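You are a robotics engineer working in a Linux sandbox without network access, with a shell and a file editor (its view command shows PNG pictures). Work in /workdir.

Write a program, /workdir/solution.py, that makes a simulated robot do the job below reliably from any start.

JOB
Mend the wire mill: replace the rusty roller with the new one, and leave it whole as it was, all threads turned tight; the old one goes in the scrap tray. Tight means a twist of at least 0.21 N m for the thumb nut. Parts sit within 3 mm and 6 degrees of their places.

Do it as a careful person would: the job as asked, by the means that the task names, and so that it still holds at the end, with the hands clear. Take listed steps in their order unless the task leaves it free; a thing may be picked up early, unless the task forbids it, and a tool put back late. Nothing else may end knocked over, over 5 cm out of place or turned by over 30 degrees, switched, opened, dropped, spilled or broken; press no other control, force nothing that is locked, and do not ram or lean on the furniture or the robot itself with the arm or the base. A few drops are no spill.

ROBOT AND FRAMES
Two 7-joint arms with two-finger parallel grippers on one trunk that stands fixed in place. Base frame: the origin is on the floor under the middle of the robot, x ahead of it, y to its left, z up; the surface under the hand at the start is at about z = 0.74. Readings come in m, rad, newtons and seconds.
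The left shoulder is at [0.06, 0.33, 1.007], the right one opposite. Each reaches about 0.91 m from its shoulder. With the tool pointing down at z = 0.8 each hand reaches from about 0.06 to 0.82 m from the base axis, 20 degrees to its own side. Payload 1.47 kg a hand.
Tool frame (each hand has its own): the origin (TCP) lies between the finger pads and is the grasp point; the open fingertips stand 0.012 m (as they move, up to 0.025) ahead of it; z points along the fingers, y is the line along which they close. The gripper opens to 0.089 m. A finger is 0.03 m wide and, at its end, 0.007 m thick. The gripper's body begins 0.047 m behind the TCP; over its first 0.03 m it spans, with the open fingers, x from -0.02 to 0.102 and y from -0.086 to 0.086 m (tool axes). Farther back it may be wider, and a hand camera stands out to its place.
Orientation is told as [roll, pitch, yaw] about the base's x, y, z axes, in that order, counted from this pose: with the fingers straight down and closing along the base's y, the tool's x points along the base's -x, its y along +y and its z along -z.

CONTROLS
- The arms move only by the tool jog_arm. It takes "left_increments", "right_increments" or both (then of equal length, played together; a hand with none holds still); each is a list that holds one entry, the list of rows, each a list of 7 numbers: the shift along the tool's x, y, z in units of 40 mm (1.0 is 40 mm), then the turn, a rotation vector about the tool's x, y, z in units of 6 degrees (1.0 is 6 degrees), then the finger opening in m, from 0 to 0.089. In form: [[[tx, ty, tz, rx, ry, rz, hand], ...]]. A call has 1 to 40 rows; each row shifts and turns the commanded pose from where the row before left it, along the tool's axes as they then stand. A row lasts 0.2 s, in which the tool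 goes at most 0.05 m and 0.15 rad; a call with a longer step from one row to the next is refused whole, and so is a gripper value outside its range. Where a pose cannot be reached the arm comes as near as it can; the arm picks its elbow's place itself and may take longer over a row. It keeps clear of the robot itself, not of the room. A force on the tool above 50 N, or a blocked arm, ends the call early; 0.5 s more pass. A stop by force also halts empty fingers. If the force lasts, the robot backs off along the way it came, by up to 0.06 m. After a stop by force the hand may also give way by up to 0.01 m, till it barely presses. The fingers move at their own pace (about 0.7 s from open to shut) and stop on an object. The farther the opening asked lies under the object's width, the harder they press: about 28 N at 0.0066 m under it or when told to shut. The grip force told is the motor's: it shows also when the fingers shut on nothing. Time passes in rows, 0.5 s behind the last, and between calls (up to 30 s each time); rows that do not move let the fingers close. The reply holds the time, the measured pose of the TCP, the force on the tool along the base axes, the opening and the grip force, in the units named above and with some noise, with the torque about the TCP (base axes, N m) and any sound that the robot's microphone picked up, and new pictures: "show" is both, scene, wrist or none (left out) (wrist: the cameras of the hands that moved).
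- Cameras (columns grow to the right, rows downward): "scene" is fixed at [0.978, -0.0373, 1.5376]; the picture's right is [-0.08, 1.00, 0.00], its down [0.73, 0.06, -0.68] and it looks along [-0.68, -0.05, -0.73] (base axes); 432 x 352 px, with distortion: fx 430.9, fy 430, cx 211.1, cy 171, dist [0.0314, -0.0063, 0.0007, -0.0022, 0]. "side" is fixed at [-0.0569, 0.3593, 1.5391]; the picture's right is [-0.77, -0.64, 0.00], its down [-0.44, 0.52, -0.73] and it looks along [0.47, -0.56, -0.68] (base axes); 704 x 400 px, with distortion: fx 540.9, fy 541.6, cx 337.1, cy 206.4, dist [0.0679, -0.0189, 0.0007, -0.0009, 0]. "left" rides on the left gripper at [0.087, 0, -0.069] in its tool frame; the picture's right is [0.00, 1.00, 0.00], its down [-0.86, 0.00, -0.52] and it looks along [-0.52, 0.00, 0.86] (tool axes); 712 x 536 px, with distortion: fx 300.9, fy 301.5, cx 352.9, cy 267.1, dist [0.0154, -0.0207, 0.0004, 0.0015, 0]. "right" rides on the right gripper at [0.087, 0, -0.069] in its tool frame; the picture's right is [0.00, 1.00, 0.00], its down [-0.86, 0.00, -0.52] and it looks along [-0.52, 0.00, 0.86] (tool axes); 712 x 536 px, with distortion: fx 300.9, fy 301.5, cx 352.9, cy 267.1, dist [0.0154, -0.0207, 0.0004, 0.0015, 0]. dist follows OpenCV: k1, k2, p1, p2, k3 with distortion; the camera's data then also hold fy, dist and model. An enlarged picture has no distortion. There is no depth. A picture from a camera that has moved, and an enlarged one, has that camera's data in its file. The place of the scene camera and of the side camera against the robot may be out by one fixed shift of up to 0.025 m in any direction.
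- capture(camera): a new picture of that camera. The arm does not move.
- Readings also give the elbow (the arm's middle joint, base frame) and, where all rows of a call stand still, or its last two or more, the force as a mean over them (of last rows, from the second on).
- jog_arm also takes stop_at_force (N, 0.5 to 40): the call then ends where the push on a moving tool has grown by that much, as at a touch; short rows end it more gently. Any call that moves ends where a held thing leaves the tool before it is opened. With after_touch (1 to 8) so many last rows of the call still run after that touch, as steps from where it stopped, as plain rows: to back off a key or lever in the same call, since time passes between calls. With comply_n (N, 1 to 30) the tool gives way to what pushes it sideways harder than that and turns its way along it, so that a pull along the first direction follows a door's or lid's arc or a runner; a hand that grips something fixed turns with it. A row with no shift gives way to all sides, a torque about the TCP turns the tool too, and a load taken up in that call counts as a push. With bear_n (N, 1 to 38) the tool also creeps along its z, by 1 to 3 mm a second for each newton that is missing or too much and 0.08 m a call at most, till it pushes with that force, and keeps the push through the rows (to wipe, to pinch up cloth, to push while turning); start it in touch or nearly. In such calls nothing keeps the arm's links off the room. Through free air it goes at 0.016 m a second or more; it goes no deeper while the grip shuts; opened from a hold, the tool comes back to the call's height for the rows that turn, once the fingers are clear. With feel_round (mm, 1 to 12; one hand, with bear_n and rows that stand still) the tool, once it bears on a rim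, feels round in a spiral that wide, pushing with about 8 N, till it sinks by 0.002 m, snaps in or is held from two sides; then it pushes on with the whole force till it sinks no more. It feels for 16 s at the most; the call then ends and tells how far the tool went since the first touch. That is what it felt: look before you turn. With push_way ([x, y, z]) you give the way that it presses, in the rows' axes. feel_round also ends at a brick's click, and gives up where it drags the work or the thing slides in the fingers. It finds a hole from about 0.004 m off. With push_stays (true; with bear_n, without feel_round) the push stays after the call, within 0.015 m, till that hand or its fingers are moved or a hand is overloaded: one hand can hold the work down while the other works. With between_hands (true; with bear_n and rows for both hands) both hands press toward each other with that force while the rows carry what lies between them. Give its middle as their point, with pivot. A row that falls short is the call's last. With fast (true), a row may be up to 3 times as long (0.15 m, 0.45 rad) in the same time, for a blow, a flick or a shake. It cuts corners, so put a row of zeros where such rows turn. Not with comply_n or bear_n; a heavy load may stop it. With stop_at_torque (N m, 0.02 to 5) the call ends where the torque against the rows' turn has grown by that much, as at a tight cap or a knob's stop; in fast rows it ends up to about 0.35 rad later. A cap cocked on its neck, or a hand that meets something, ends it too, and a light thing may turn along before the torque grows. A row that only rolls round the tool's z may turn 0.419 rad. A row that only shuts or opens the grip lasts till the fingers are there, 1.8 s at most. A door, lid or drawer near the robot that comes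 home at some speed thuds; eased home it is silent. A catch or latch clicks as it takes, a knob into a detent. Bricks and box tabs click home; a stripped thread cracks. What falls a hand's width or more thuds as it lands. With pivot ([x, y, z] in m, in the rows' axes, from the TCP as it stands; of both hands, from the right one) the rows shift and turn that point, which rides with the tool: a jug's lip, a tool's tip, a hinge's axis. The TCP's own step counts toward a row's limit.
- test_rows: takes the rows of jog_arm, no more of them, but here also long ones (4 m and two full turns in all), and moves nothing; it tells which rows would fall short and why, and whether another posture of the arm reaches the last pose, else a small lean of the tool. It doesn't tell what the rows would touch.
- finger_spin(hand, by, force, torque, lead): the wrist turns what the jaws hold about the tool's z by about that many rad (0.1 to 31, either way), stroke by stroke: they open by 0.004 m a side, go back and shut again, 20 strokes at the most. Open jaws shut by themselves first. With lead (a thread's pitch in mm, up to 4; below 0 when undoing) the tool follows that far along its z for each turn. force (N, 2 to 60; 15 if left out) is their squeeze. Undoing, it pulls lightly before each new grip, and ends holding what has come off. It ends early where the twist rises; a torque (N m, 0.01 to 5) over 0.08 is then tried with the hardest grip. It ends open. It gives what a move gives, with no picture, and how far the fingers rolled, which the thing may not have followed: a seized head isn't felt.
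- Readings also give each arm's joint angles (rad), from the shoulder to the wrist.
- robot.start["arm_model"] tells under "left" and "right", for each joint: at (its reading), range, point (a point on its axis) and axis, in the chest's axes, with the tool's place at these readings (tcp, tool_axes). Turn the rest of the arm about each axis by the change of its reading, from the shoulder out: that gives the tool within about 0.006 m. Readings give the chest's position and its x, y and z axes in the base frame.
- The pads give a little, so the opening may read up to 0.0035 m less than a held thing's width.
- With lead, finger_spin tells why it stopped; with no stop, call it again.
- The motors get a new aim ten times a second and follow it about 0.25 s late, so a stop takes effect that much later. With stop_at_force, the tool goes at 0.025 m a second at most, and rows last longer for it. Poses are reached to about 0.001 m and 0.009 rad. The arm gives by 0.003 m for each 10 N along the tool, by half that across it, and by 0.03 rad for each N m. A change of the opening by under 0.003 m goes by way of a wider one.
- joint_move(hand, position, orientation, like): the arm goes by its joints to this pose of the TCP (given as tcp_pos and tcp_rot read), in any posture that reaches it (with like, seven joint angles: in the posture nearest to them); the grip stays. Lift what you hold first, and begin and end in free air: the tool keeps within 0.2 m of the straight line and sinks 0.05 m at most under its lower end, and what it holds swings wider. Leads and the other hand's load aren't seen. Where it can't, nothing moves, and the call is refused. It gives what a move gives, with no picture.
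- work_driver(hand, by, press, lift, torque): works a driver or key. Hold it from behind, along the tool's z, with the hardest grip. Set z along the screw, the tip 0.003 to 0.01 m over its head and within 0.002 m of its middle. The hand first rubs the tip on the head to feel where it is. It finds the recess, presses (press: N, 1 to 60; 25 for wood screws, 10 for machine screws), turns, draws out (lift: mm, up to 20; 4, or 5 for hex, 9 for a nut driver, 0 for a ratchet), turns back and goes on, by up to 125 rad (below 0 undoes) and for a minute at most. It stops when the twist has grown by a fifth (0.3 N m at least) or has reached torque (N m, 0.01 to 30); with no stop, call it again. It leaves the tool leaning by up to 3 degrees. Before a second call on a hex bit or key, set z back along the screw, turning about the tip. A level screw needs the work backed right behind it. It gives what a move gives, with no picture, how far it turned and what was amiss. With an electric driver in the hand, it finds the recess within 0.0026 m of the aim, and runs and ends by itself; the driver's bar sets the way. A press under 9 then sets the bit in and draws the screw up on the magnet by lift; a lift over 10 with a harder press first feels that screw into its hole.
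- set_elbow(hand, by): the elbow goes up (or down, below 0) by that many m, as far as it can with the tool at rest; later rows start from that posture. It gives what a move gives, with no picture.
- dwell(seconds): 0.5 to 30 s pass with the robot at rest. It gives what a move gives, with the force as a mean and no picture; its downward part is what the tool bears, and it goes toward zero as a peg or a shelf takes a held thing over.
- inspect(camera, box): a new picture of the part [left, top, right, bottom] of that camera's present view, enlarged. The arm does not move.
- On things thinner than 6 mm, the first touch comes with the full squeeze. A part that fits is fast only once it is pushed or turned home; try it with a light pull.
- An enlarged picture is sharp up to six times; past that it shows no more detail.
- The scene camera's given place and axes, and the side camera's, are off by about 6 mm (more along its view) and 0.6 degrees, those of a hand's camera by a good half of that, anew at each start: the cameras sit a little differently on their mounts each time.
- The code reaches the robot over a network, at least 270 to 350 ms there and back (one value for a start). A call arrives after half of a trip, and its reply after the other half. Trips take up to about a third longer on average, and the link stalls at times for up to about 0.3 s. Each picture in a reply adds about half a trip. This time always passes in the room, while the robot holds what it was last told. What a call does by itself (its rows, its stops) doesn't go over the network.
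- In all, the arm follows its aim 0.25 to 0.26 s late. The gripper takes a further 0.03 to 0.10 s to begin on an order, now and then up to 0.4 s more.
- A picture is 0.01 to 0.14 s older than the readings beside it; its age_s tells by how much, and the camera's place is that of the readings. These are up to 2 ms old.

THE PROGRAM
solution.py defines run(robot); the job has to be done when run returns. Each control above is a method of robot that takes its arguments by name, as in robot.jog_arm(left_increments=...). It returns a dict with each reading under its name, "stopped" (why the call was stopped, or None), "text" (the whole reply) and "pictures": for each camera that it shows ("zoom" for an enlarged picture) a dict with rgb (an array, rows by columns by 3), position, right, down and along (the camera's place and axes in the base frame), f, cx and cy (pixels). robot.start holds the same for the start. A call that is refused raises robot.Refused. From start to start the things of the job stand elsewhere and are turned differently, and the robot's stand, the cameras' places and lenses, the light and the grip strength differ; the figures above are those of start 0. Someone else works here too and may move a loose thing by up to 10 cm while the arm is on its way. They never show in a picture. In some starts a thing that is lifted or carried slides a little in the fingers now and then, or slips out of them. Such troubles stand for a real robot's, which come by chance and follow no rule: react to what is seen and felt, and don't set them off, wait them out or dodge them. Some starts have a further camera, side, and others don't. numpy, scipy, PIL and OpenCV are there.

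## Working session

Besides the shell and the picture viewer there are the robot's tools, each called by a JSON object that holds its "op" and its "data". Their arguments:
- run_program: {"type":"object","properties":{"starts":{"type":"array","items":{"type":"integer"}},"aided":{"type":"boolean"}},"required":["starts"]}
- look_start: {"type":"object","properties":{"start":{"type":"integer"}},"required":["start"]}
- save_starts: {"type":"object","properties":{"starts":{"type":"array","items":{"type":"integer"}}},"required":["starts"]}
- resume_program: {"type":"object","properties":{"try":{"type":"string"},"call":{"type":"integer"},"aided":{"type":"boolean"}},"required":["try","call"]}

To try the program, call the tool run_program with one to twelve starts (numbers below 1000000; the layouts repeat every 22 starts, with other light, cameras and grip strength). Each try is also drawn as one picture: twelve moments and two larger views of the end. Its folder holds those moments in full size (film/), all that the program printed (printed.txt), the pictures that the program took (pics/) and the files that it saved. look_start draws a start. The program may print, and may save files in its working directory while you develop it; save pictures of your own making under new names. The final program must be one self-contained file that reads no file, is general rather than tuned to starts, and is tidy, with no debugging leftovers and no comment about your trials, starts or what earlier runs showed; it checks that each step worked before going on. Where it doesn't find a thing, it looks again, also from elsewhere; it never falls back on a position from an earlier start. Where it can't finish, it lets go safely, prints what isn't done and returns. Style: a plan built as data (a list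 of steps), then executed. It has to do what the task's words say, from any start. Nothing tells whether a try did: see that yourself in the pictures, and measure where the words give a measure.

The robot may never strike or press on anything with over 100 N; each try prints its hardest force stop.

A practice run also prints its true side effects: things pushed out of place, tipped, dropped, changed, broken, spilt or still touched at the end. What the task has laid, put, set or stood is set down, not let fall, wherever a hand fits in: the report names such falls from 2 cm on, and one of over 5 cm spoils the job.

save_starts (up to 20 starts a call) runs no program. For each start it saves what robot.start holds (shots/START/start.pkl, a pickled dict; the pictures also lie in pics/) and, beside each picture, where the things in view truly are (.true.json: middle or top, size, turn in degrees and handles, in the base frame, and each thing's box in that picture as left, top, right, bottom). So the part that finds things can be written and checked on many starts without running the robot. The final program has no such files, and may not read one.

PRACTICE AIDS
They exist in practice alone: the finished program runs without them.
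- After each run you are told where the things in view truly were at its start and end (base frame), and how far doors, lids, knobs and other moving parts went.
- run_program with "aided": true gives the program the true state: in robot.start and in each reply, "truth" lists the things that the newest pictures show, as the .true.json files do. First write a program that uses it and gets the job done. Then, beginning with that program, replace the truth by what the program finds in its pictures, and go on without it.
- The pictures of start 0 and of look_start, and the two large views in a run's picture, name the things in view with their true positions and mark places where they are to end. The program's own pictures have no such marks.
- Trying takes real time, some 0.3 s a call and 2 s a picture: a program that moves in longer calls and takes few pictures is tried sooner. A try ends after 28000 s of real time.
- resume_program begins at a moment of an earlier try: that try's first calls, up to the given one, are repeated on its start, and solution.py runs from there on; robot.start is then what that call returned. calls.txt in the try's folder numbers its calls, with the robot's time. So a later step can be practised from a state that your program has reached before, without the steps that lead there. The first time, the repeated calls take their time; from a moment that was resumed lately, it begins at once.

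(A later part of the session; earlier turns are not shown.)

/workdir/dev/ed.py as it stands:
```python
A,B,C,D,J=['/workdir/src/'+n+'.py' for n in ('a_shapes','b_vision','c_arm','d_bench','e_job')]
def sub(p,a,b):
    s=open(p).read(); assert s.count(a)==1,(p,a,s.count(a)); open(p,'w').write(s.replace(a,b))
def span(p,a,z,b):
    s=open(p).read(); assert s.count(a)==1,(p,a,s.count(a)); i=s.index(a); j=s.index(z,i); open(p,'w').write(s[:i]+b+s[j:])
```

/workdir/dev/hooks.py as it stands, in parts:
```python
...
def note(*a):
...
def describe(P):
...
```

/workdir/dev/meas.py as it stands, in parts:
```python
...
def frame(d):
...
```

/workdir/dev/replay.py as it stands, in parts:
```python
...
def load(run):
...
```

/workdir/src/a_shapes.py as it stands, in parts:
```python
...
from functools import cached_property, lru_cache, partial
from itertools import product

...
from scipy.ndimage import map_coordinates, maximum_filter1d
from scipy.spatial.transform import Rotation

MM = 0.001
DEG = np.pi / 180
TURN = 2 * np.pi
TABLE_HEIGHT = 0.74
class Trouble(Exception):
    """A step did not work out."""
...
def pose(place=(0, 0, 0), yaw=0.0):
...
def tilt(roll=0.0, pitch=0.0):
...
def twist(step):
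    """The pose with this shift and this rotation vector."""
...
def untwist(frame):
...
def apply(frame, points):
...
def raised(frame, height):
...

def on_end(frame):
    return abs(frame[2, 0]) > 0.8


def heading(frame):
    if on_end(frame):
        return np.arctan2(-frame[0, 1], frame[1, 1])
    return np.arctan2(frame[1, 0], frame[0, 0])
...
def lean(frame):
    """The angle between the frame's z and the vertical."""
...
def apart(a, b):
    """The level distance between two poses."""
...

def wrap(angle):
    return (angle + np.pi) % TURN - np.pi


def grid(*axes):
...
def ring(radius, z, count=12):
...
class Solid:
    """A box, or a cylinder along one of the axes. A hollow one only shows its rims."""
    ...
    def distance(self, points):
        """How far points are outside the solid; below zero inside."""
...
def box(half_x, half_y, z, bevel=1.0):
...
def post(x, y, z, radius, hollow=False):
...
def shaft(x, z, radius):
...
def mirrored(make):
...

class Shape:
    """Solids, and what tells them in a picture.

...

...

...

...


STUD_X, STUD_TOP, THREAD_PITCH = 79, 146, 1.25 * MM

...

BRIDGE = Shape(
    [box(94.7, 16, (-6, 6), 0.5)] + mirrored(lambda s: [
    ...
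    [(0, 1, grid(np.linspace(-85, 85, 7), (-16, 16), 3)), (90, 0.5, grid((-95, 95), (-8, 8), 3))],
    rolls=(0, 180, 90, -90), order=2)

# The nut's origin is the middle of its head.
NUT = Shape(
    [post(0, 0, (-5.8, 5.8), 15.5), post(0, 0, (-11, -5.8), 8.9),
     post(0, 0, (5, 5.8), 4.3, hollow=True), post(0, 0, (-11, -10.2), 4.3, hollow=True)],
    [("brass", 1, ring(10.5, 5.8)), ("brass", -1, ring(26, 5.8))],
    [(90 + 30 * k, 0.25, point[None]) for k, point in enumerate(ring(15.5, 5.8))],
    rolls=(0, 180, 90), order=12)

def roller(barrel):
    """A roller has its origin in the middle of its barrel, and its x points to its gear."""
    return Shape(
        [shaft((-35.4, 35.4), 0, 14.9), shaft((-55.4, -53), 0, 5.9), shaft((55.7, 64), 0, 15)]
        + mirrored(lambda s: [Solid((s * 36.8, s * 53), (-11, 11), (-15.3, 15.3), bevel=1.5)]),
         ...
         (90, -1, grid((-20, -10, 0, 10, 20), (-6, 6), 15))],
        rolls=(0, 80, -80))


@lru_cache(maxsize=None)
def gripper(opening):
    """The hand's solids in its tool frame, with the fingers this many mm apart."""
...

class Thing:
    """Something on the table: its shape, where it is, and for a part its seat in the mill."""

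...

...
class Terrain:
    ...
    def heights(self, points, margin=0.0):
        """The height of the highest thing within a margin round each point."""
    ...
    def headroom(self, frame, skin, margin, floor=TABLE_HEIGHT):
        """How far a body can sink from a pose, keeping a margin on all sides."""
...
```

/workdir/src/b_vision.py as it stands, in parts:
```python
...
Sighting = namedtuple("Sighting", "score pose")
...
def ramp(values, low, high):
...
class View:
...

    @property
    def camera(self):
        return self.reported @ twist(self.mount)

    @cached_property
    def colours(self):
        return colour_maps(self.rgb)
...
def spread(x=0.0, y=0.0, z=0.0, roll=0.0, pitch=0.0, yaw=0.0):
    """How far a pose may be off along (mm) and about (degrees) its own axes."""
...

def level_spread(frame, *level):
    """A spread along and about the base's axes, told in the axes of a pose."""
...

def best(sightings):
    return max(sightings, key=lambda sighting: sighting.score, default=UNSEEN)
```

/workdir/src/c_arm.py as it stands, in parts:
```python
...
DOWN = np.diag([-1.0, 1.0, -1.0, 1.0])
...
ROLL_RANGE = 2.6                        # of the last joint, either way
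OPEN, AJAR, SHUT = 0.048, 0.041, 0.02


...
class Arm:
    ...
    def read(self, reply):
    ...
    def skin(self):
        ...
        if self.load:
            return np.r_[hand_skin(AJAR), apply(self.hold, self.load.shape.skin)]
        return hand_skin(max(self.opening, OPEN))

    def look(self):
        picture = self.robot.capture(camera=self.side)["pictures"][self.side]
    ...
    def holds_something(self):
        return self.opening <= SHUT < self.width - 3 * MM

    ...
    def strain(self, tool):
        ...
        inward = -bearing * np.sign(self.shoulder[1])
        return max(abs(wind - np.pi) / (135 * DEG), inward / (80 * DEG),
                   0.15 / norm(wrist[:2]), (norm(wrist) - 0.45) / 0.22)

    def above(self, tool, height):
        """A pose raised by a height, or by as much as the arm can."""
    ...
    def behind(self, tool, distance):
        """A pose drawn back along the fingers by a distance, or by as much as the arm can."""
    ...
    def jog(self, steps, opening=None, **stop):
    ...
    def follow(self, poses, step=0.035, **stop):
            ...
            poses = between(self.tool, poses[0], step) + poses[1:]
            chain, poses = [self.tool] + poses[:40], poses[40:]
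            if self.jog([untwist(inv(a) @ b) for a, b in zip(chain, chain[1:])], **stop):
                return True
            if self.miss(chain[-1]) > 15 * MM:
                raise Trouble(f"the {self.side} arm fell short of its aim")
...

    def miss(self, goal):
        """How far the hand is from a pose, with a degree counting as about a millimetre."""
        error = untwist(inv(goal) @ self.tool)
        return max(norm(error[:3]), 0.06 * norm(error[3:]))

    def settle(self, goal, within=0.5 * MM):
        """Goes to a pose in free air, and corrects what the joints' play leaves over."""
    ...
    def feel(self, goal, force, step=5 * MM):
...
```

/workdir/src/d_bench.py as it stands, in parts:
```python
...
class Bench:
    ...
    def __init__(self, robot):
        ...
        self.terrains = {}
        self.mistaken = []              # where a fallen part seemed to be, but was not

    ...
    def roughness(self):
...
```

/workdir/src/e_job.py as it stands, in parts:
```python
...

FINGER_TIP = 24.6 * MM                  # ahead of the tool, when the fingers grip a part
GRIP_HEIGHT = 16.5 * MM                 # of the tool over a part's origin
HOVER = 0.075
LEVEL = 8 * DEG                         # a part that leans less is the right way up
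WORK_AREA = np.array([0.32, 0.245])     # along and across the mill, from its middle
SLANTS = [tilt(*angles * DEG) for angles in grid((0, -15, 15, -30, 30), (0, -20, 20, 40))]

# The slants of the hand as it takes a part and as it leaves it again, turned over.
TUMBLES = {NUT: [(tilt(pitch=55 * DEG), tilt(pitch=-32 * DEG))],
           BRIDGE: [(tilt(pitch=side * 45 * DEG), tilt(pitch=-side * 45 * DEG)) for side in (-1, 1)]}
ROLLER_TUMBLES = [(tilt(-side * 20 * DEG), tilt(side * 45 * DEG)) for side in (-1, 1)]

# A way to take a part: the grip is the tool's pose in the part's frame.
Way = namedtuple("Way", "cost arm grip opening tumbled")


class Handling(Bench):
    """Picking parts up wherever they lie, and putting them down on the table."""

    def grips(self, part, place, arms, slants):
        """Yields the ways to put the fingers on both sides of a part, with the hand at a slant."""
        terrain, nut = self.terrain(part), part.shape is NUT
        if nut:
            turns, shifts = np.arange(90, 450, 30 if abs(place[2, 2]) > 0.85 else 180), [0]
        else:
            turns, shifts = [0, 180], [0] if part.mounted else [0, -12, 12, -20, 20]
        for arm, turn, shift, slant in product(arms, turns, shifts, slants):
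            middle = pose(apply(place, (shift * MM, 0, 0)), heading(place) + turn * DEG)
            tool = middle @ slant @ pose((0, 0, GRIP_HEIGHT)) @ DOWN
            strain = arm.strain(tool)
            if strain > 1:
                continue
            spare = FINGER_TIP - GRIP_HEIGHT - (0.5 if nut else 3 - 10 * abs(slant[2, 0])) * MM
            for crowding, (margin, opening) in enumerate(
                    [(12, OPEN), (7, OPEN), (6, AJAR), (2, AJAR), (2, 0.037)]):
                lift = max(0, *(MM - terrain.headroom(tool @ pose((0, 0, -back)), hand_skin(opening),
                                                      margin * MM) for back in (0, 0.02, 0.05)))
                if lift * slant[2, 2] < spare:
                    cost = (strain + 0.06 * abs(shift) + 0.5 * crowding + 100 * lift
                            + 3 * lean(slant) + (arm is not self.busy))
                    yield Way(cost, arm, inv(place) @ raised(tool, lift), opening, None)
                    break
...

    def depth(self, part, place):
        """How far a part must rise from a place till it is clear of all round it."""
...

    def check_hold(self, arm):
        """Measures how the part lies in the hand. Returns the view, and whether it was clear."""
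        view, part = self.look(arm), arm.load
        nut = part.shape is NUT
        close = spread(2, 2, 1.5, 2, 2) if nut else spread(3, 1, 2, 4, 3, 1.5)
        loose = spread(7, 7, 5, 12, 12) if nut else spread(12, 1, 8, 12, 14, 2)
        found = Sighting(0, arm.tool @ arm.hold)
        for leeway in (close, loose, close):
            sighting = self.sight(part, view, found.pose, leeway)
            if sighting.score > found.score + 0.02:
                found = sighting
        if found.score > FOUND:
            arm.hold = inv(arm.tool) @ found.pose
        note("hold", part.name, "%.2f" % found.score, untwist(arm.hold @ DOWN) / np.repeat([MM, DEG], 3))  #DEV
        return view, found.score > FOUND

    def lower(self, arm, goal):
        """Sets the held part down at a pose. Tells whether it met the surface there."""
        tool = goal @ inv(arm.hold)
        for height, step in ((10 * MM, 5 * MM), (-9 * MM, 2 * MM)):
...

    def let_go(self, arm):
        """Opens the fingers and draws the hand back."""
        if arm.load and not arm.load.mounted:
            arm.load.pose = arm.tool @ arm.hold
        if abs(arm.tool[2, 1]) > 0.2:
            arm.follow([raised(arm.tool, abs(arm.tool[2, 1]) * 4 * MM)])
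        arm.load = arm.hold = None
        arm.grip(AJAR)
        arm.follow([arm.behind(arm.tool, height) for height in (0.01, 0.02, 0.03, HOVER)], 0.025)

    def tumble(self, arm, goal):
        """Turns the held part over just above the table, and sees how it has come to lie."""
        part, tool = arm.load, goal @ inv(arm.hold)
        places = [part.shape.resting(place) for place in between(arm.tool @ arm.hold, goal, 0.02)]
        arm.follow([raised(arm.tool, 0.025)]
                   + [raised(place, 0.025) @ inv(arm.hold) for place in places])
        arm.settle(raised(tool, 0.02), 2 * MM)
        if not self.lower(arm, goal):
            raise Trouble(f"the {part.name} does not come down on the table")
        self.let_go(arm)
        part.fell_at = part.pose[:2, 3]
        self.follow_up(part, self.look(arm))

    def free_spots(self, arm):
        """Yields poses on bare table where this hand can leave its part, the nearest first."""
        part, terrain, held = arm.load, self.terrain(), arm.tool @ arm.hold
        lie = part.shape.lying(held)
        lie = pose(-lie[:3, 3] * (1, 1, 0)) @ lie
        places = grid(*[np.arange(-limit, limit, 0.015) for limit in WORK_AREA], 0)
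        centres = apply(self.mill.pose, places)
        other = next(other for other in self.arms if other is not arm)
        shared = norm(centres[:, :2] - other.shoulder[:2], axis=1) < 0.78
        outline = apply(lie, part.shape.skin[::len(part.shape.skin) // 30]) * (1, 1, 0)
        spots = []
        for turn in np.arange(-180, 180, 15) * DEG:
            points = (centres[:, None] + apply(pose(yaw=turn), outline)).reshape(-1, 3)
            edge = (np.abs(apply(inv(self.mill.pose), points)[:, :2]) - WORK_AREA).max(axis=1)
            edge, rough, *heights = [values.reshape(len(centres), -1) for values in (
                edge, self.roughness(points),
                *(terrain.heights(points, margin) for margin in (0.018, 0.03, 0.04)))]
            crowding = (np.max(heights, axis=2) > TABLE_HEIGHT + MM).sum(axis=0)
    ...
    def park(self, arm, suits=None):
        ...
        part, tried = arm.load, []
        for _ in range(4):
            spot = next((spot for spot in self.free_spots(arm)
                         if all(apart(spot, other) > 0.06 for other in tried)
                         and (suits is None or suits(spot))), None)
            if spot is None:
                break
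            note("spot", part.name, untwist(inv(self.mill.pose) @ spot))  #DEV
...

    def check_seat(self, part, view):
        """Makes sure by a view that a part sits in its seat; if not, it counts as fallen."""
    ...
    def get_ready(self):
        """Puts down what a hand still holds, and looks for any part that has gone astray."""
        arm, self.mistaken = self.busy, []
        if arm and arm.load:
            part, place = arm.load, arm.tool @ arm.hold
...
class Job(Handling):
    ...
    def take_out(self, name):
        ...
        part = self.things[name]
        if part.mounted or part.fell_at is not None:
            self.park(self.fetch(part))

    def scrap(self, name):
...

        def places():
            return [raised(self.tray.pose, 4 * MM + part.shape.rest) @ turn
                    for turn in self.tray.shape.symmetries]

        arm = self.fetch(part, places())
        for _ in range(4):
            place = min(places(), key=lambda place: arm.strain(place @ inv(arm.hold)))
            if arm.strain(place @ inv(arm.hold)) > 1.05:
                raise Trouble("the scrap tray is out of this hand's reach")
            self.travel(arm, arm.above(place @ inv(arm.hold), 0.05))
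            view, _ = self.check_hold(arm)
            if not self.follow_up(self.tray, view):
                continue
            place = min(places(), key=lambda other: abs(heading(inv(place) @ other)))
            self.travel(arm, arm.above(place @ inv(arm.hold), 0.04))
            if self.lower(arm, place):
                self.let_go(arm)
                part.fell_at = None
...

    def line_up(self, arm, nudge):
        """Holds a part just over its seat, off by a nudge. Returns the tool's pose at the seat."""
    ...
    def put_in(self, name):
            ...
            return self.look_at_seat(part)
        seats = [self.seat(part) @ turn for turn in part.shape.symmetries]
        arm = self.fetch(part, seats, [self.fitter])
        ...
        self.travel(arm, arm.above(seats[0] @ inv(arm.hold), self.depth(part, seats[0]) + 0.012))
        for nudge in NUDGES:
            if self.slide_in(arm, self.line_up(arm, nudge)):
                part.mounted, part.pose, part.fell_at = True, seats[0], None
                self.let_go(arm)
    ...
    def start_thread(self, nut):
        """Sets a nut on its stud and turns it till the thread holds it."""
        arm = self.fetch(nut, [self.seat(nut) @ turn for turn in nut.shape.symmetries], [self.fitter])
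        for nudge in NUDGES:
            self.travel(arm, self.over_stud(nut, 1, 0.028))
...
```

View /workdir/v/a.png

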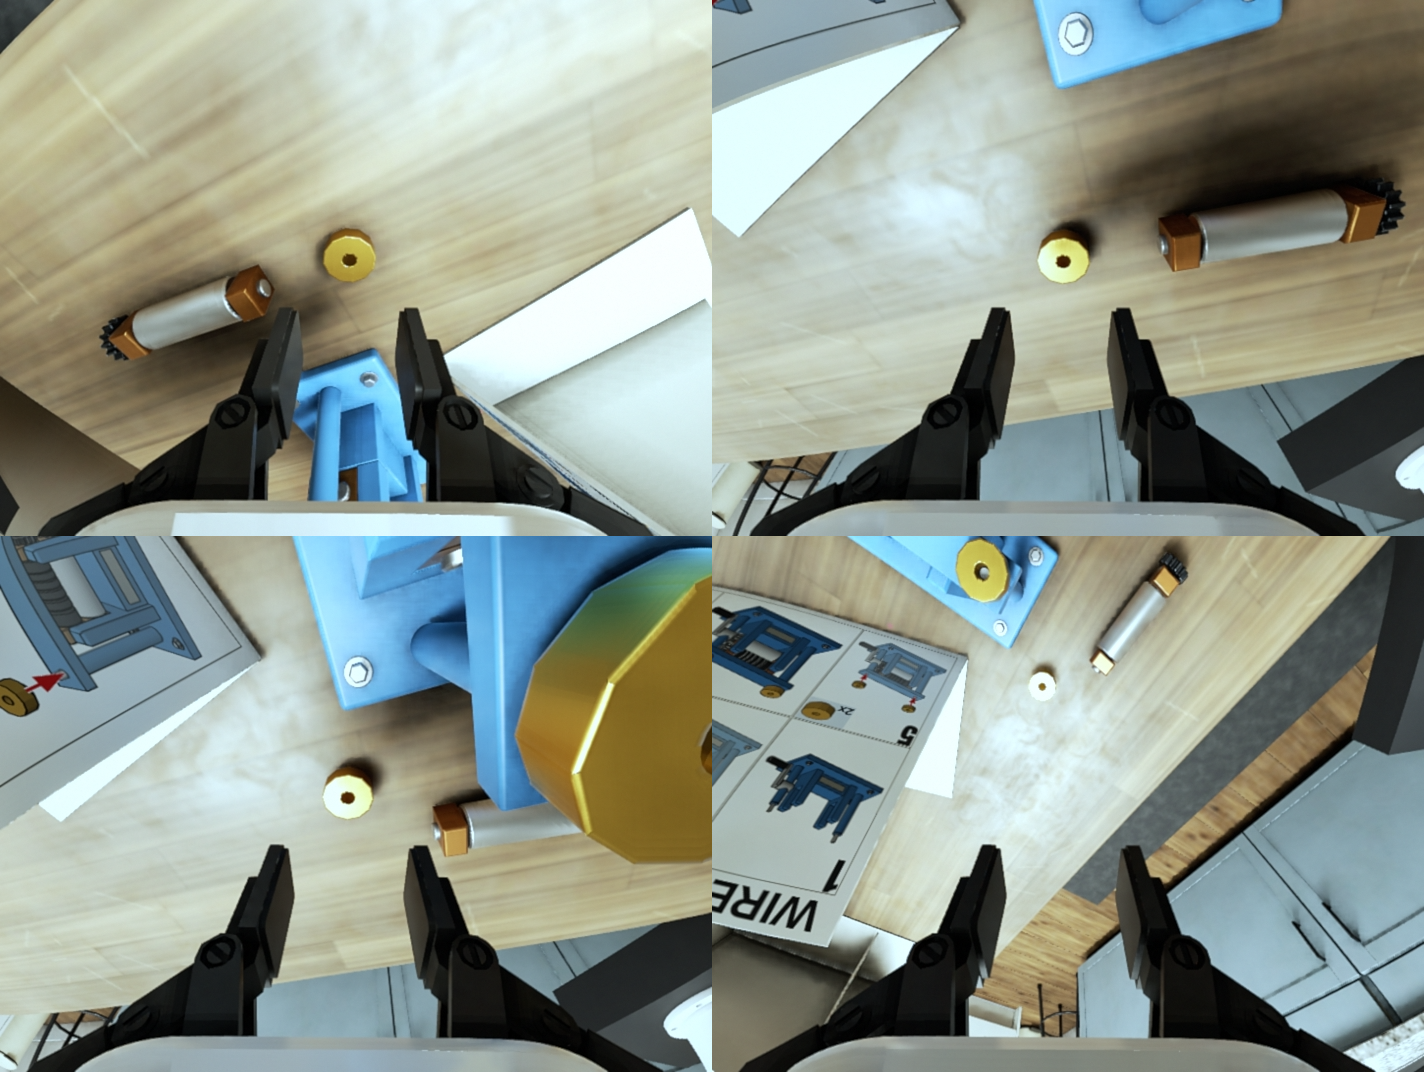

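```bash
cd /workdir && mkdir -p src_v2 && cp src/*.py src_v2/ && python3 - <<'E'
exec(open('/workdir/dev/ed.py').read())
sub(A,'from scipy.spatial.transform import Rotation\n','from scipy.spatial import ConvexHull\nfrom scipy.spatial.transform import Rotation\n')
sub(A,'''def on_end(frame):
    return abs(frame[2, 0]) > 0.8


def heading(frame):
    if on_end(frame):
''','''def righted(frame, up):
    """A pose turned the shortest way, till this direction of its own points straight up."""
    axis = np.cross(frame[2, :3], up) + (1e-9, 0, 0)
    angle = np.arctan2(norm(axis), frame[2, :3] @ up)
    return frame @ twist([0, 0, 0, *(-angle * axis / norm(axis))])


def heading(frame):
    if abs(frame[2, 0]) > 0.9:
''')
sub(A,'''def wrap(angle):''','''def distance(a, b):
    """How far two poses differ, with a degree counting as about a millimetre."""
    change = untwist(inv(a) @ b)
    return max(norm(change[:3]), 0.06 * norm(change[3:]))


def wrap(angle):''')
span(A,'class Shape:','STUD_X, STUD_TOP','''def hull(points):
    return points[ConvexHull(points).vertices]


class Shape:
    """Solids, and what tells them in a picture.

    Patches are (colour, weight, points); a weight below zero asks for any other colour. Lines are
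    (direction, weight, points), and help where glare bleaches the colours. Order is that of the
    shape's symmetry about z.
    """

    def __init__(self, solids, patches, lines=(), order=1):
        self.solids, self.patches, self.lines, self.order = solids, patches, lines, order
        self.symmetries = [pose(yaw=k * TURN / order) for k in range(order)]
        self.skin = np.concatenate([solid.skin for solid in solids])
        self.hull = hull(self.skin)
        self.rest = -self.hull[:, 2].min()
        self.stills = np.array([[0.0, 0.0, 1.0]])

    def bottom(self, frame):
        return apply(frame, self.hull)[:, 2].min()

    def resting(self, frame, level=TABLE_HEIGHT):
        """A pose let down till the shape touches a level surface."""
        return raised(frame, level - self.bottom(frame))

    def lying(self, frame):
        """The nearest pose in which the shape lies still on the table."""
        return self.resting(righted(frame, max(self.stills, key=lambda up: up @ frame[2, :3])))


class PartShape(Shape):
    """The shape of a loose part.

    Spans are the ways across it, from finger to finger, and each passes through its core line.
    Shifts move a grip off the middle. Lies are the (roll, pitch) in which it may be let go: from
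    those up to 60 degrees it settles the right way up, in the others it stays.
    """

    def __init__(self, solids, patches, lines, spans, core, shifts, lies, order=1, flips=False):
        super().__init__(solids, patches, lines, order)
        self.symmetries += [tilt(np.pi)] * flips
        self.spans, self.core, self.shifts = (np.array(v) * MM for v in (spans, core, shifts))
        lies = [tilt(roll * DEG, pitch * DEG) for roll, pitch in lies]
        self.ups = np.array([(lie @ turn)[2, :3] for lie in lies for turn in self.symmetries])
        self.leans = np.repeat([lean(lie) for lie in lies], len(self.symmetries))
        self.stills = self.ups[(self.leans == 0) | (self.leans > 61 * DEG)]

    def plain(self, frame):
        """Of the poses that look alike, the one that leans least; a nut's has its x level."""
        if self is NUT and lean(frame) > DEG:
            return frame @ pose(yaw=np.arctan2(-frame[2, 0], frame[2, 1]))
        return min([frame @ turn for turn in self.symmetries], key=lambda same: round(lean(same), 3))


''')
sub(A,'BRIDGE = Shape(','BRIDGE = PartShape(')
sub(A,"    rolls=(0, 180, 90, -90), order=2)","""    spans=[(0, 32, 0), (0, -32, 0), (0, 0, 12), (0, 0, -12)], core=grid(range(-60, 61, 3), 0, 0),
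    shifts=(0, -12, 12, -24, 24), order=2,
    lies=[(0, 0), (15, 0), (30, 0), (45, 0), (58, 0), (0, 90), (90, 0), (180, 0)])""")
sub(A,'NUT = Shape(','NUT = PartShape(')
sub(A,"    rolls=(0, 180, 90), order=12)","""    spans=ring(31, 0), core=grid(0, 0, (-4, 0, 4)), shifts=(0, -4, 4, -8, 8), order=12,
    lies=[(0, 0), (15, 0), (30, 0), (45, 0), (90, 0), (180, 0)])""")
sub(A,'''    return Shape(
        [shaft((-35.4''','''    return PartShape(
        [shaft((-35.4''')
sub(A,"        rolls=(0, 80, -80))","""        spans=np.roll(ring(30, 0, 24), 1, axis=1), core=grid(range(-33, 34, 3), 0, 0),
        shifts=(0, -10, 10, -18, 18), flips=True,
        lies=[(roll, 0) for roll in (0, -10, 10, -20, 20, -27, 27, -73, 73, 90)])""")
span(A,'@lru_cache(maxsize=None)\ndef gripper','class Thing:','''FINGER_TIP = 24.6 * MM                  # ahead of the tool, when the fingers grip a part
PALM = [box(38, 50, (-230, -47)), Solid((-65, 0), (-35, 35), (-150, -90))]
CAMERA = Solid((20, 115), (-18, 18), (-130, -58))


@lru_cache(maxsize=None)
def gripper(opening):
    """The hand's solids in its tool frame, with the fingers this many mm apart."""
    gap = opening / 2
    tip = 55 * np.sqrt(1 - ((opening - 18) / 110) ** 2) - 30
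    return PALM + mirrored(lambda s: [
        Solid((-16, 16), (s * gap, s * (gap + 8)), (tip - 15, tip)),
        Solid((-16, 16), (s * gap, s * (gap + 14)), (tip - 35, tip - 15)),
        Solid((-16, 16), (s * gap, s * (gap + 28)), (tip - 50, tip - 35)),
        Solid((-16, 16), (s * gap, s * (gap + 42)), (-100, tip - 50))])


@lru_cache(maxsize=None)
def hand_skin(opening):
    """Points on the hand, its camera and its wrist, and on the fingertips as they close."""
    gap = round(opening / MM) / 2
    solids = gripper(2 * gap) + [CAMERA, post(0, 0, (-300, -205), 115)] + mirrored(lambda s: [
        Solid((-16, 16), (s * (gap - 6), s * gap), (15, FINGER_TIP / MM))])
    return np.concatenate([solid.skin for solid in solids])


@lru_cache(maxsize=None)
def hand_hull(opening):
    return hull(hand_skin(opening))


''')
# arm
sub(C,'OPEN, AJAR, SHUT = 0.048, 0.041, 0.02\n','OPEN, AJAR, SHUT = 0.048, 0.041, 0.02    # the fingers round a nut\nSLACK = 0.011                           # the fingers open so much to let go, and shut so much to grip\n')
sub(C,'return np.r_[hand_skin(AJAR), apply','return np.r_[hand_skin(self.clear), apply')
sub(C,'''    def look(self):''','''    @property
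    def clear(self):
        """The opening that frees what the fingers hold."""
        return round(self.opening + 2 * SLACK - MM, 3)

    def look(self):''')
sub(C,'return self.opening <= SHUT < self.width - 3 * MM','return self.width > self.opening + 4 * MM')
sub(C,'''        return max(abs(wind - np.pi) / (135 * DEG), inward / (80 * DEG),
''','''        return max(abs(wind - np.pi) / (135 * DEG - 0.7 * lean(tool @ DOWN)), inward / (80 * DEG),
''')
span(C,'    def miss(self, goal):','    def settle','''    def miss(self, goal):
        return distance(goal, self.tool)

''')
E
grep -n "SHUT\|AJAR\|OPEN" src/*.py | grep -v "^src/e_job.py:\(.\|..\|[12]..\):" | cut -c1-150
```

```text
src/c_arm.py:9:OPEN, AJAR, SHUT = 0.048, 0.041, 0.02    # the fingers round a nut
src/c_arm.py:54:        return hand_skin(max(self.opening, OPEN))
src/e_job.py:414:        arm.grip(OPEN)
src/e_job.py:422:        arm.roll(-way * min(arm.roll_room(-way), max(room - arm.roll_room(way), 0)), AJAR)
src/e_job.py:424:        arm.grip(SHUT)
src/e_job.py:436:        turned, stopped = arm.roll(angle, SHUT, advance, **stop)
src/e_job.py:508:                arm.roll(0.16 if twists[-1] < wanted - 0.12 else 0.07, SHUT, rate=0.08)
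src/e_job.py:522:        if arm.opening <= SHUT:
```

```bash
cd /workdir && python3 - <<'E'
exec(open('/workdir/dev/ed.py').read())
sub(C,'''OPEN, AJAR, SHUT = 0.048, 0.041, 0.02    # the fingers round a nut
SLACK = 0.011                           # the fingers open so much to let go, and shut so much to grip
''','''OPEN, AJAR, SHUT = 0.048, 0.041, 0.02   # the fingers, for all but the thinnest grips
''')
sub(C,'return round(self.opening + 2 * SLACK - MM, 3)','return round(self.opening + AJAR - SHUT, 3)')
span(J,'FINGER_TIP = 24.6','    def depth(self','''GRIP_HEIGHT = 16.5 * MM                 # of the tool over a part's origin
HOVER = 0.075
STEEPEST = 58 * DEG                     # slant of the hand
WORK_AREA = np.array([0.32, 0.245])     # along and across the mill, from its middle
PITCHES = [tilt(pitch=angle * DEG) for angle in (0, -15, 15, -32, 32, -45, 45, 56)]
ROOMS = [(12, 17), (7, 17), (6, 10), (2, 10), (2, 6)]   # mm round the hand; mm between fingers and part

# A way to take a part. The grip is the tool's pose in the part's frame, and the width is that of
# the part between the fingers. A direct way leads straight to the part's goal.
Way = namedtuple("Way", "cost arm grip width direct opening")


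def bite(shape, grip):
    """How far a grip has a part's core inside the edges of the finger pads."""
    x, _, z = apply(inv(grip), shape.core).T
    return np.minimum(FINGER_TIP - z, 15 * MM - np.abs(x)).max()


def grips(part, place):
    """Yields the cost, the grip and the width for each way to put the fingers round a part."""
    shape = part.shape
    pitches, shifts = (PITCHES[:1], [0]) if part.mounted else (PITCHES, shape.shifts)
    for span in shape.spans @ place[:3, :3].T:
        width = round(norm(span), 3)
        if abs(span[2]) > width * (0.1 if part.mounted else 0.55):
            continue
        level = pose(place[:3, 3], np.arctan2(-span[0], span[1])) @ tilt(np.arcsin(span[2] / width))
        along = (level if shape is NUT else place)[:3, 0]
        for pitch, shift in product(pitches, shifts):
            tool = pose(along * shift) @ level @ pitch @ pose((0, 0, GRIP_HEIGHT)) @ DOWN
            lift = max(TABLE_HEIGHT + MM - apply(tool, hand_hull(width + 0.01))[:, 2].min(), 0)
            grip, slant = inv(place) @ raised(tool, lift), lean(tool @ DOWN)
            depth, body = bite(shape, grip), apply(inv(grip), shape.skin)
            if slant < STEEPEST and depth > 3 * MM and (body[:, 2].min() > -0.04 or all(
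                    solid.distance(body).min() > 3 * MM for solid in [*PALM, CAMERA])):
                yield 50 * abs(shift) + 3 * slant + 150 * max(8 * MM - depth, 0), grip, width


def releases(shape, grip, opening):
    """The lies in which a hand with this grip can set a part on the table, as (lean, up) pairs."""
    ups = shape.ups @ grip[:3, :3]
    fall = ((apply(inv(grip), shape.hull) @ ups.T).min(axis=0)
            - (hand_hull(opening) @ ups.T).min(axis=0))
    possible = (-ups[:, 2] > np.cos(STEEPEST)) & (fall < 7 * MM)
    costs = shape.leans + 0.1 * ups[:, 2] + 20 * np.maximum(fall, 0)
    return [(shape.leans[k], shape.ups[k]) for k in np.argsort(costs) if possible[k]]


class Handling(Bench):
    """Picking parts up wherever they lie, and putting them down on the table."""

    def misgiving(self, tool):
        """What it costs to go for a pose again, or for one like it, that has not worked out."""
        return sum(4 * np.exp(-distance(tool, other) / 0.02) for other in self.failed)

    def nearest_goal(self, arm, grip, goals, terrain):
        """The cost and the pose of the goal that suits an upright hand with this grip best."""
        found = [(np.inf, None)]
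        for goal in goals:
            tool = goal @ grip
            if (-tool[2, 2] > np.cos(10 * DEG) and arm.strain(tool) <= 1
                    and terrain.headroom(tool, hand_skin(AJAR), 4 * MM) > -MM):
                found.append((arm.strain(tool) + 3 * lean(tool @ DOWN), goal))
        return min(found, key=lambda option: option[0])

    def prospects(self, part, place, goals, arms):
        """The ways to take a part that lies like this, the best first, not minding what is near.

        Next best to a direct way is one that can lay the part down more nearly the right way up.
        """
        found, terrain = [], self.terrain(part)
        for cost, grip, width in grips(part, place):
            lies = releases(part.shape, grip, width + 0.01)
            detour = 4 + 4 * (lies[0][0] if lies else TURN)
            for arm in [self.fitter] if part.mounted else self.arms:
                onward, _ = self.nearest_goal(arm, grip, goals * (arm in arms), terrain)
                total = cost + min(onward, detour) + (arm is not self.busy)
                found.append(Way(total, arm, grip, width, onward < detour, None))
        return sorted(found, key=lambda way: way.cost)

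    def fitted(self, way, part, place):
        """A way with its opening and its full cost, or None if the hand cannot get there."""
        tool, terrain = place @ way.grip, self.terrain(part)
        strain = way.arm.strain(tool)
        for crowding, (margin, room) in enumerate(ROOMS if strain <= 1 else []):
            opening = round(way.width + room * MM, 3)
            lift = max(0, *(MM - terrain.headroom(tool @ pose((0, 0, -back)), hand_skin(opening),
                                                  margin * MM) for back in (0, 0.025, 0.05, HOVER)))
            grip = inv(place) @ raised(tool, lift)
            if lift < 6 * MM and bite(part.shape, grip) > 3 * MM:
                cost = way.cost + strain + 0.5 * crowding + 100 * lift + self.misgiving(tool)
                return way._replace(cost=cost, grip=grip, opening=opening)
        return None

    def choose(self, part, ways):
        """The best way to take a part where it is, or None. The hand prefers to stay put."""
        choice = None
        for way in ways:
            if choice and way.cost - 1 > choice.cost:
                break
            way = self.fitted(way, part, part.pose)
            if way:
                way = way._replace(cost=way.cost - self.is_before(way.arm, part, way.grip))
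                choice = way if not choice or way.cost < choice.cost else choice
        return choice

    def fetch(self, part, goals, arms):
        """Gets a part into one of these hands so that it can be brought to one of the goals.

        If need be, the part is first turned the right way up, or laid somewhere else.
        """
        for _ in range(8):
            way = self.take(part, goals, arms)
            if way.direct:
                return way.arm
            self.park(way.arm, goals, arms)
        raise Trouble(f"the {part.name} does not come to lie well")

    def take(self, part, goals=(), arms=()):
        """Picks a part up, once it has been seen from close by. Returns the way that it did."""
        seen = False
        for _ in range(12):
            way = self.choose(part, self.prospects(part, part.pose, list(goals), arms))
            note("way", part.name, way and (way.arm.side, "cost %.2f" % way.cost, way.direct, way.opening, describe(part.pose @ way.grip @ DOWN)))  #DEV
            if way is None:
                self.drag(part)
                seen = False
                continue
            self.failed.append(part.pose @ way.grip)
            if seen and self.is_before(way.arm, part, way.grip):
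                self.pick(way, part)
                self.failed.pop()
                return way
            seen = self.approach(way.arm, part, way.grip, way.opening)
            self.failed.pop()
        raise Trouble(f"the {part.name} is not to be caught")

    def before(self, arm, part, grip):
        return arm.behind(part.pose @ grip, 0.1 if part.mounted else HOVER)

    def is_before(self, arm, part, grip):
        return arm is self.busy and arm.miss(self.before(arm, part, grip)) < 12 * MM

    def approach(self, arm, part, grip, opening):
        """Holds the open hand before a part and looks. Tells whether it was seen from there."""
        self.travel(arm, self.before(arm, part, grip))
        arm.grip(opening)
        if part.mounted:
            self.check_seat(part, self.look(arm))
            return True
        seen = self.follow_up(part, self.look(arm))
        if part.mounted:
            raise Trouble(f"the {part.name} is back in its seat")
        return seen

    def reach_in(self, arm, part, tool):
        """Brings the hand from before a pose to it. Tells whether nothing was in the way."""
        arm.settle(arm.behind(tool, min(norm(arm.tool[:3, 3] - tool[:3, 3]), HOVER)), 1.5 * MM)
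        return not arm.feel(tool, 5)

    def pick(self, way, part):
        arm, tool = way.arm, part.pose @ way.grip
        arm.grip(way.opening)
        if not self.reach_in(arm, part, tool):
            arm.follow([arm.behind(arm.tool, 0.04)], 0.015)
            raise Trouble(f"the fingers met something on their way to the {part.name}")
        arm.settle(tool, 0.7 * MM)
        arm.grip(min(SHUT, round(way.width - 0.01, 3)))
        if not arm.holds_something():
            raise Trouble(f"the fingers missed the {part.name}")
        arm.load, arm.hold = part, inv(arm.tool) @ part.pose
        arm.hold[1, 3] = 0
        part.mounted = False
        if not self.lift_out(arm):
            raise Trouble(f"the {part.name} is stuck")

    def drags(self, part):
        """Yields the cost, the arm, the tool's pose and the shift for ways to drag a part."""
        terrain, skin = self.terrain(part), apply(part.pose, part.shape.skin)
        middle = part.pose[:2, 3]
        top = (*middle, skin[norm(skin[:, :2] - middle, axis=1) < 16 * MM, 2].max())
        shifts = []
        for shift in ring(0.05, 0, 16):
            path = np.concatenate([skin + shift * share for share in (0.2, 0.4, 0.7, 1)])
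            rubbing = np.mean(terrain.heights(path) > path[:, 2] + 2 * MM)
            crowding = np.mean([terrain.heights(skin + shift, margin) > TABLE_HEIGHT + MM
                                for margin in (0.006, 0.018, 0.03)])
            shifts.append((20 * rubbing + 2 * crowding + 20 * self.outside(skin + shift, 0.03).max(), shift))
        for arm, yaw, pitch in product(self.arms, np.arange(12) * TURN / 12, (0, 20 * DEG, 40 * DEG)):
            tool = (pose(top, yaw) @ tilt(pitch=pitch) @ pose((-14 * MM * (pitch > 0), 0, FINGER_TIP))
                    @ DOWN)
            for cost, shift in sorted(shifts, key=lambda option: option[0])[:5]:
                poses = [tool @ pose((0, 0, -HOVER / 2)), tool, pose(shift / 2) @ tool, pose(shift) @ tool]
                strain = max(arm.strain(each) for each in poses[1::2])
                if strain <= 1 and all(terrain.headroom(each, hand_skin(0), 2 * MM) > 0 for each in poses):
                    yield cost + strain + pitch + self.misgiving(tool), arm, tool, shift

    def drag(self, part):
        """Presses the shut fingertips on a part that they cannot grip, and draws it into the open."""
        _, arm, tool, shift = min(self.drags(part), key=lambda option: option[0], default=[None] * 4)
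        if arm is None:
            raise Trouble(f"no hand can get at the {part.name}")
        note("drag", part.name, arm.side, "cost %.2f" % _, describe(tool @ DOWN), shift)  #DEV
        before = part.pose
        self.failed.append(tool)
        if (not self.approach(arm, part, inv(before) @ tool, OPEN)
                or norm(part.pose[:3, 3] - before[:3, 3]) > 6 * MM):
            self.failed.pop()
            return
        tool = pose(part.pose[:3, 3] - before[:3, 3]) @ tool
        arm.grip(0.0)
        if self.reach_in(arm, part, raised(tool, 8 * MM)) and arm.feel(raised(tool, -8 * MM), 3, 2 * MM):
            to_tool = arm.tool[:3, :3].T
            arm.jog([np.r_[to_tool @ shift / 10, 0, 0, 0]] * 10, push_way=(-to_tool[:, 2]).tolist(),
                    bear_n=8 if part.shape is NUT else 18)
            part.pose = pose((arm.tool - tool)[:3, 3] * (1, 1, 0)) @ part.pose
        part.fell_at = part.pose[:2, 3]
        arm.follow([arm.behind(arm.tool, height) for height in (0.01, HOVER)], 0.025)
        arm.grip(OPEN)
        self.follow_up(part, self.look(arm))

''')
span(J,'    def check_hold(self','    def lower(self','''    def check_hold(self, arm):
        """Measures how the part lies in the hand. Returns the view, and whether it was clear."""
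        view, part = self.look(arm), arm.load
        if part.shape is NUT:
            close, loose = spread(2, 2, 1.5, 2, 2), spread(7, 7, 5, 12, 12)
        else:
            close, loose = (turned(leeway, arm.hold) for leeway in (
                spread(3, 1, 2, 4, 3, 1.5), spread(12, 1, 8, 12, 14, 2)))
        found = Sighting(0, arm.tool @ arm.hold)
        for leeway in (close, loose, close):
            sighting = self.sight(part, view, found.pose, leeway)
            if sighting.score > found.score + 0.02:
                found = sighting
        if found.score > FOUND:
            arm.hold = inv(arm.tool) @ found.pose
        note("hold", part.name, "%.2f" % found.score, untwist(arm.hold @ DOWN) / np.repeat([MM, DEG], 3))  #DEV
        return view, found.score > FOUND

''')
span(J,'    def let_go(self','    def check_seat(self','''    def let_go(self, arm):
        """Opens the fingers and draws the hand back."""
        if arm.load and not arm.load.mounted:
            arm.load.pose = arm.load.shape.plain(arm.tool @ arm.hold)
        if abs(arm.tool[2, 1]) > 0.2:
            arm.follow([raised(arm.tool, abs(arm.tool[2, 1]) * 4 * MM)])
        arm.load = arm.hold = None
        arm.grip(arm.clear)
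        arm.follow([arm.behind(arm.tool, height) for height in (0.01, 0.02, 0.03, HOVER)], 0.025)
        arm.grip(max(arm.opening, AJAR - MM))

    def outside(self, points, margin=0.0):
        """How far points are beyond the part of the table that is known to be there."""
        local = np.abs(apply(inv(self.mill.pose), points)[:, :2])
        return np.maximum((local - WORK_AREA).max(axis=1) + margin, 0)

    def free_spots(self, arm, up):
        """Yields poses on bare table where this hand can leave its part, the best first."""
        part, terrain, held = arm.load, self.terrain(), arm.tool @ arm.hold
        lie = part.shape.resting(righted(pose(-held[:3, 3]) @ held, up))
        centres = apply(self.mill.pose, grid(*[np.arange(-end, end, 0.015) for end in WORK_AREA], 0))
        other = next(other for other in self.arms if other is not arm)
        shared = norm(centres[:, :2] - other.shoulder[:2], axis=1) < 0.78
        outline = apply(lie, part.shape.skin[::len(part.shape.skin) // 30]) * (1, 1, 0)
        near_leaflet = 0 if self.leaflet.pose is None else ramp(
            apply(inv(self.leaflet.pose), centres)[:, 1], -0.25, -0.1)
        spots = []
        for turn in np.arange(-180, 180, 15) * DEG:
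            points = (centres[:, None] + apply(pose(yaw=turn), outline)).reshape(-1, 3)
            edge, rough, *heights = [values.reshape(len(centres), -1) for values in (
                self.outside(points, 0.06), self.roughness(points),
                *(terrain.heights(points, margin) for margin in (0.018, 0.03, 0.04)))]
            crowding = (np.max(heights, axis=2) > TABLE_HEIGHT + MM).sum(axis=0)
            costs = (norm(centres[:, :2] - held[:2, 3], axis=1) + 0.04 * abs(turn) + 0.15 * shared
                     + 0.4 * rough.mean(axis=1) + 0.1 * crowding ** 2 + 2 * edge.max(axis=1)
                     + 0.08 * near_leaflet)
            spots += [(costs[k], *centres[k, :2], turn)
                      for k in np.flatnonzero((crowding < 3) & (edge.max(axis=1) < 0.06))]
        for _, x, y, turn in sorted(spots):
            spot = pose((x, y, 0), turn) @ lie
            tool = spot @ inv(arm.hold)
            if (arm.strain(tool) < 0.88 and self.misgiving(tool) < 0.2
                    and terrain.headroom(tool, hand_skin(arm.clear), 0.015) > -8 * MM):
                yield spot

    def best_spot(self, arm, goals, arms):
        """A free spot for the held part, from which it can be taken on towards its goals."""
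        part, grip = arm.load, inv(arm.hold)
        for up in [up for _, up in releases(part.shape, grip, arm.clear)[:4]] + [-grip[:3, 2]]:
            spots = self.free_spots(arm, up)
            first, ways = next(spots, None), None
            if first is None:
                continue
            for spot in islice(chain([first], spots), 500 if goals else 0):
                lying = part.shape.lying(spot)
                ways = ways or self.prospects(part, lying, goals, arms)[:12]
                if any(way.cost < ways[0].cost + 2 and way.arm.strain(lying @ way.grip) < 0.95
                       and self.fitted(way, part, lying) for way in ways):
                    return spot
            return first
        raise Trouble(f"there is no free spot for the {part.name}")

    def park(self, arm, goals=(), arms=()):
        """Puts the held part down on the table, as nearly the right way up as the hand can."""
        part = arm.load
        if part.fell_at is not None:
            self.check_hold(arm)
        for _ in range(4):
            spot = self.best_spot(arm, goals, arms)
            note("spot", part.name, describe(inv(self.mill.pose) @ spot), describe(spot @ inv(arm.hold) @ DOWN))  #DEV
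            self.failed.append(spot @ inv(arm.hold))
            self.travel(arm, arm.above(spot @ inv(arm.hold), 0.04))
            _, clear = self.check_hold(arm)
            arm.settle(arm.above(spot @ inv(arm.hold), 0.035), 3 * MM)
            if self.lower(arm, spot):
                self.failed.pop()
                self.let_go(arm)
                part.pose = part.shape.lying(part.pose)
                part.fell_at = None if clear and lean(part.shape.plain(spot)) < DEG else spot[:2, 3]
                self.follow_up(part, self.look(arm))
                return
        raise Trouble(f"the {part.name} does not come down on the table")

''')
sub(J,'''        arm, self.mistaken = self.busy, []
''','''        arm, self.mistaken = self.busy, []
''')
sub(J,'''        if part.mounted or part.fell_at is not None:
            self.park(self.fetch(part))
''','''        for _ in range(4):
            if not part.mounted and self.gap(part, part.pose) > 0.015:
                return
            self.park(self.take(part).arm)
        raise Trouble(f"the {name} does not come to lie clear of the other things")
''')
span(J,'        def places():','            if self.lower(arm, place):','''        def places():
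            return [part.shape.resting(self.tray.pose @ turn @ tilt(roll * DEG), TABLE_HEIGHT + 4 * MM)
                    for turn in self.tray.shape.symmetries for roll in range(0, 360, 15)]

        arm = self.fetch(part, places(), self.arms)
        for _ in range(4):
            _, place = self.nearest_goal(arm, inv(arm.hold), places(), self.terrain())
            if place is None:
                raise Trouble("this hand cannot get into the scrap tray")
            self.travel(arm, arm.above(place @ inv(arm.hold), 0.05))
            view, _ = self.check_hold(arm)
            before = self.tray.pose
            if not self.follow_up(self.tray, view):
                continue
            place = self.tray.pose @ inv(before) @ place
            self.travel(arm, arm.above(place @ inv(arm.hold), 0.04))
''')
span(J,'        seats = [self.seat(part) @ turn for turn in part.shape.symmetries]','        for nudge in NUDGES:\n            if self.slide_in','''        arm, seat = self.fetch_for_seat(part), self.seat(part)
        self.travel(arm, arm.above(seat @ inv(arm.hold), self.depth(part, seat) + 0.012))
''')
sub(J,'True, seats[0], None','True, seat, None')
sub(J,'''    def line_up(self''','''    def fetch_for_seat(self, part):
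        """Gets a part into the fitter's hand, ready to go into its seat."""
        seat = self.seat(part)
        seats = [seat @ turn for turn in part.shape.symmetries]
        arm = self.fetch(part, seats, [self.fitter])
        _, nearest = self.nearest_goal(arm, inv(arm.hold), seats, self.terrain())
        if nearest is not None:
            arm.hold = arm.hold @ inv(nearest) @ seat
        return arm

    def line_up(self''')
sub(J,'''        arm = self.fetch(nut, [self.seat(nut) @ turn for turn in nut.shape.symmetries], [self.fitter])
''','''        arm = self.fetch_for_seat(nut)
''')
sub(A,'from itertools import product','from itertools import chain, islice, product')
sub(C,'''            chain, poses = [self.tool] + poses[:40], poses[40:]
            if self.jog([untwist(inv(a) @ b) for a, b in zip(chain, chain[1:])], **stop):
                return True
            if self.miss(chain[-1]) > 15 * MM:''','''            leg, poses = [self.tool] + poses[:40], poses[40:]
            if self.jog([untwist(inv(a) @ b) for a, b in zip(leg, leg[1:])], **stop):
                return True
            if self.miss(leg[-1]) > 15 * MM:''')
span(B,'def level_spread','def best(','''def turned(leeway, frame):
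    """A spread, told in the axes of a pose instead of those that the pose is given in."""
    return (leeway.reshape(2, 3) @ np.abs(frame[:3, :3])).ravel()


''')
sub(D,'''        self.mistaken = []  ''','''        self.failed = []                # poses of a hand that have not worked out
        self.mistaken = []  ''')
E
```

```text
(no output)
```

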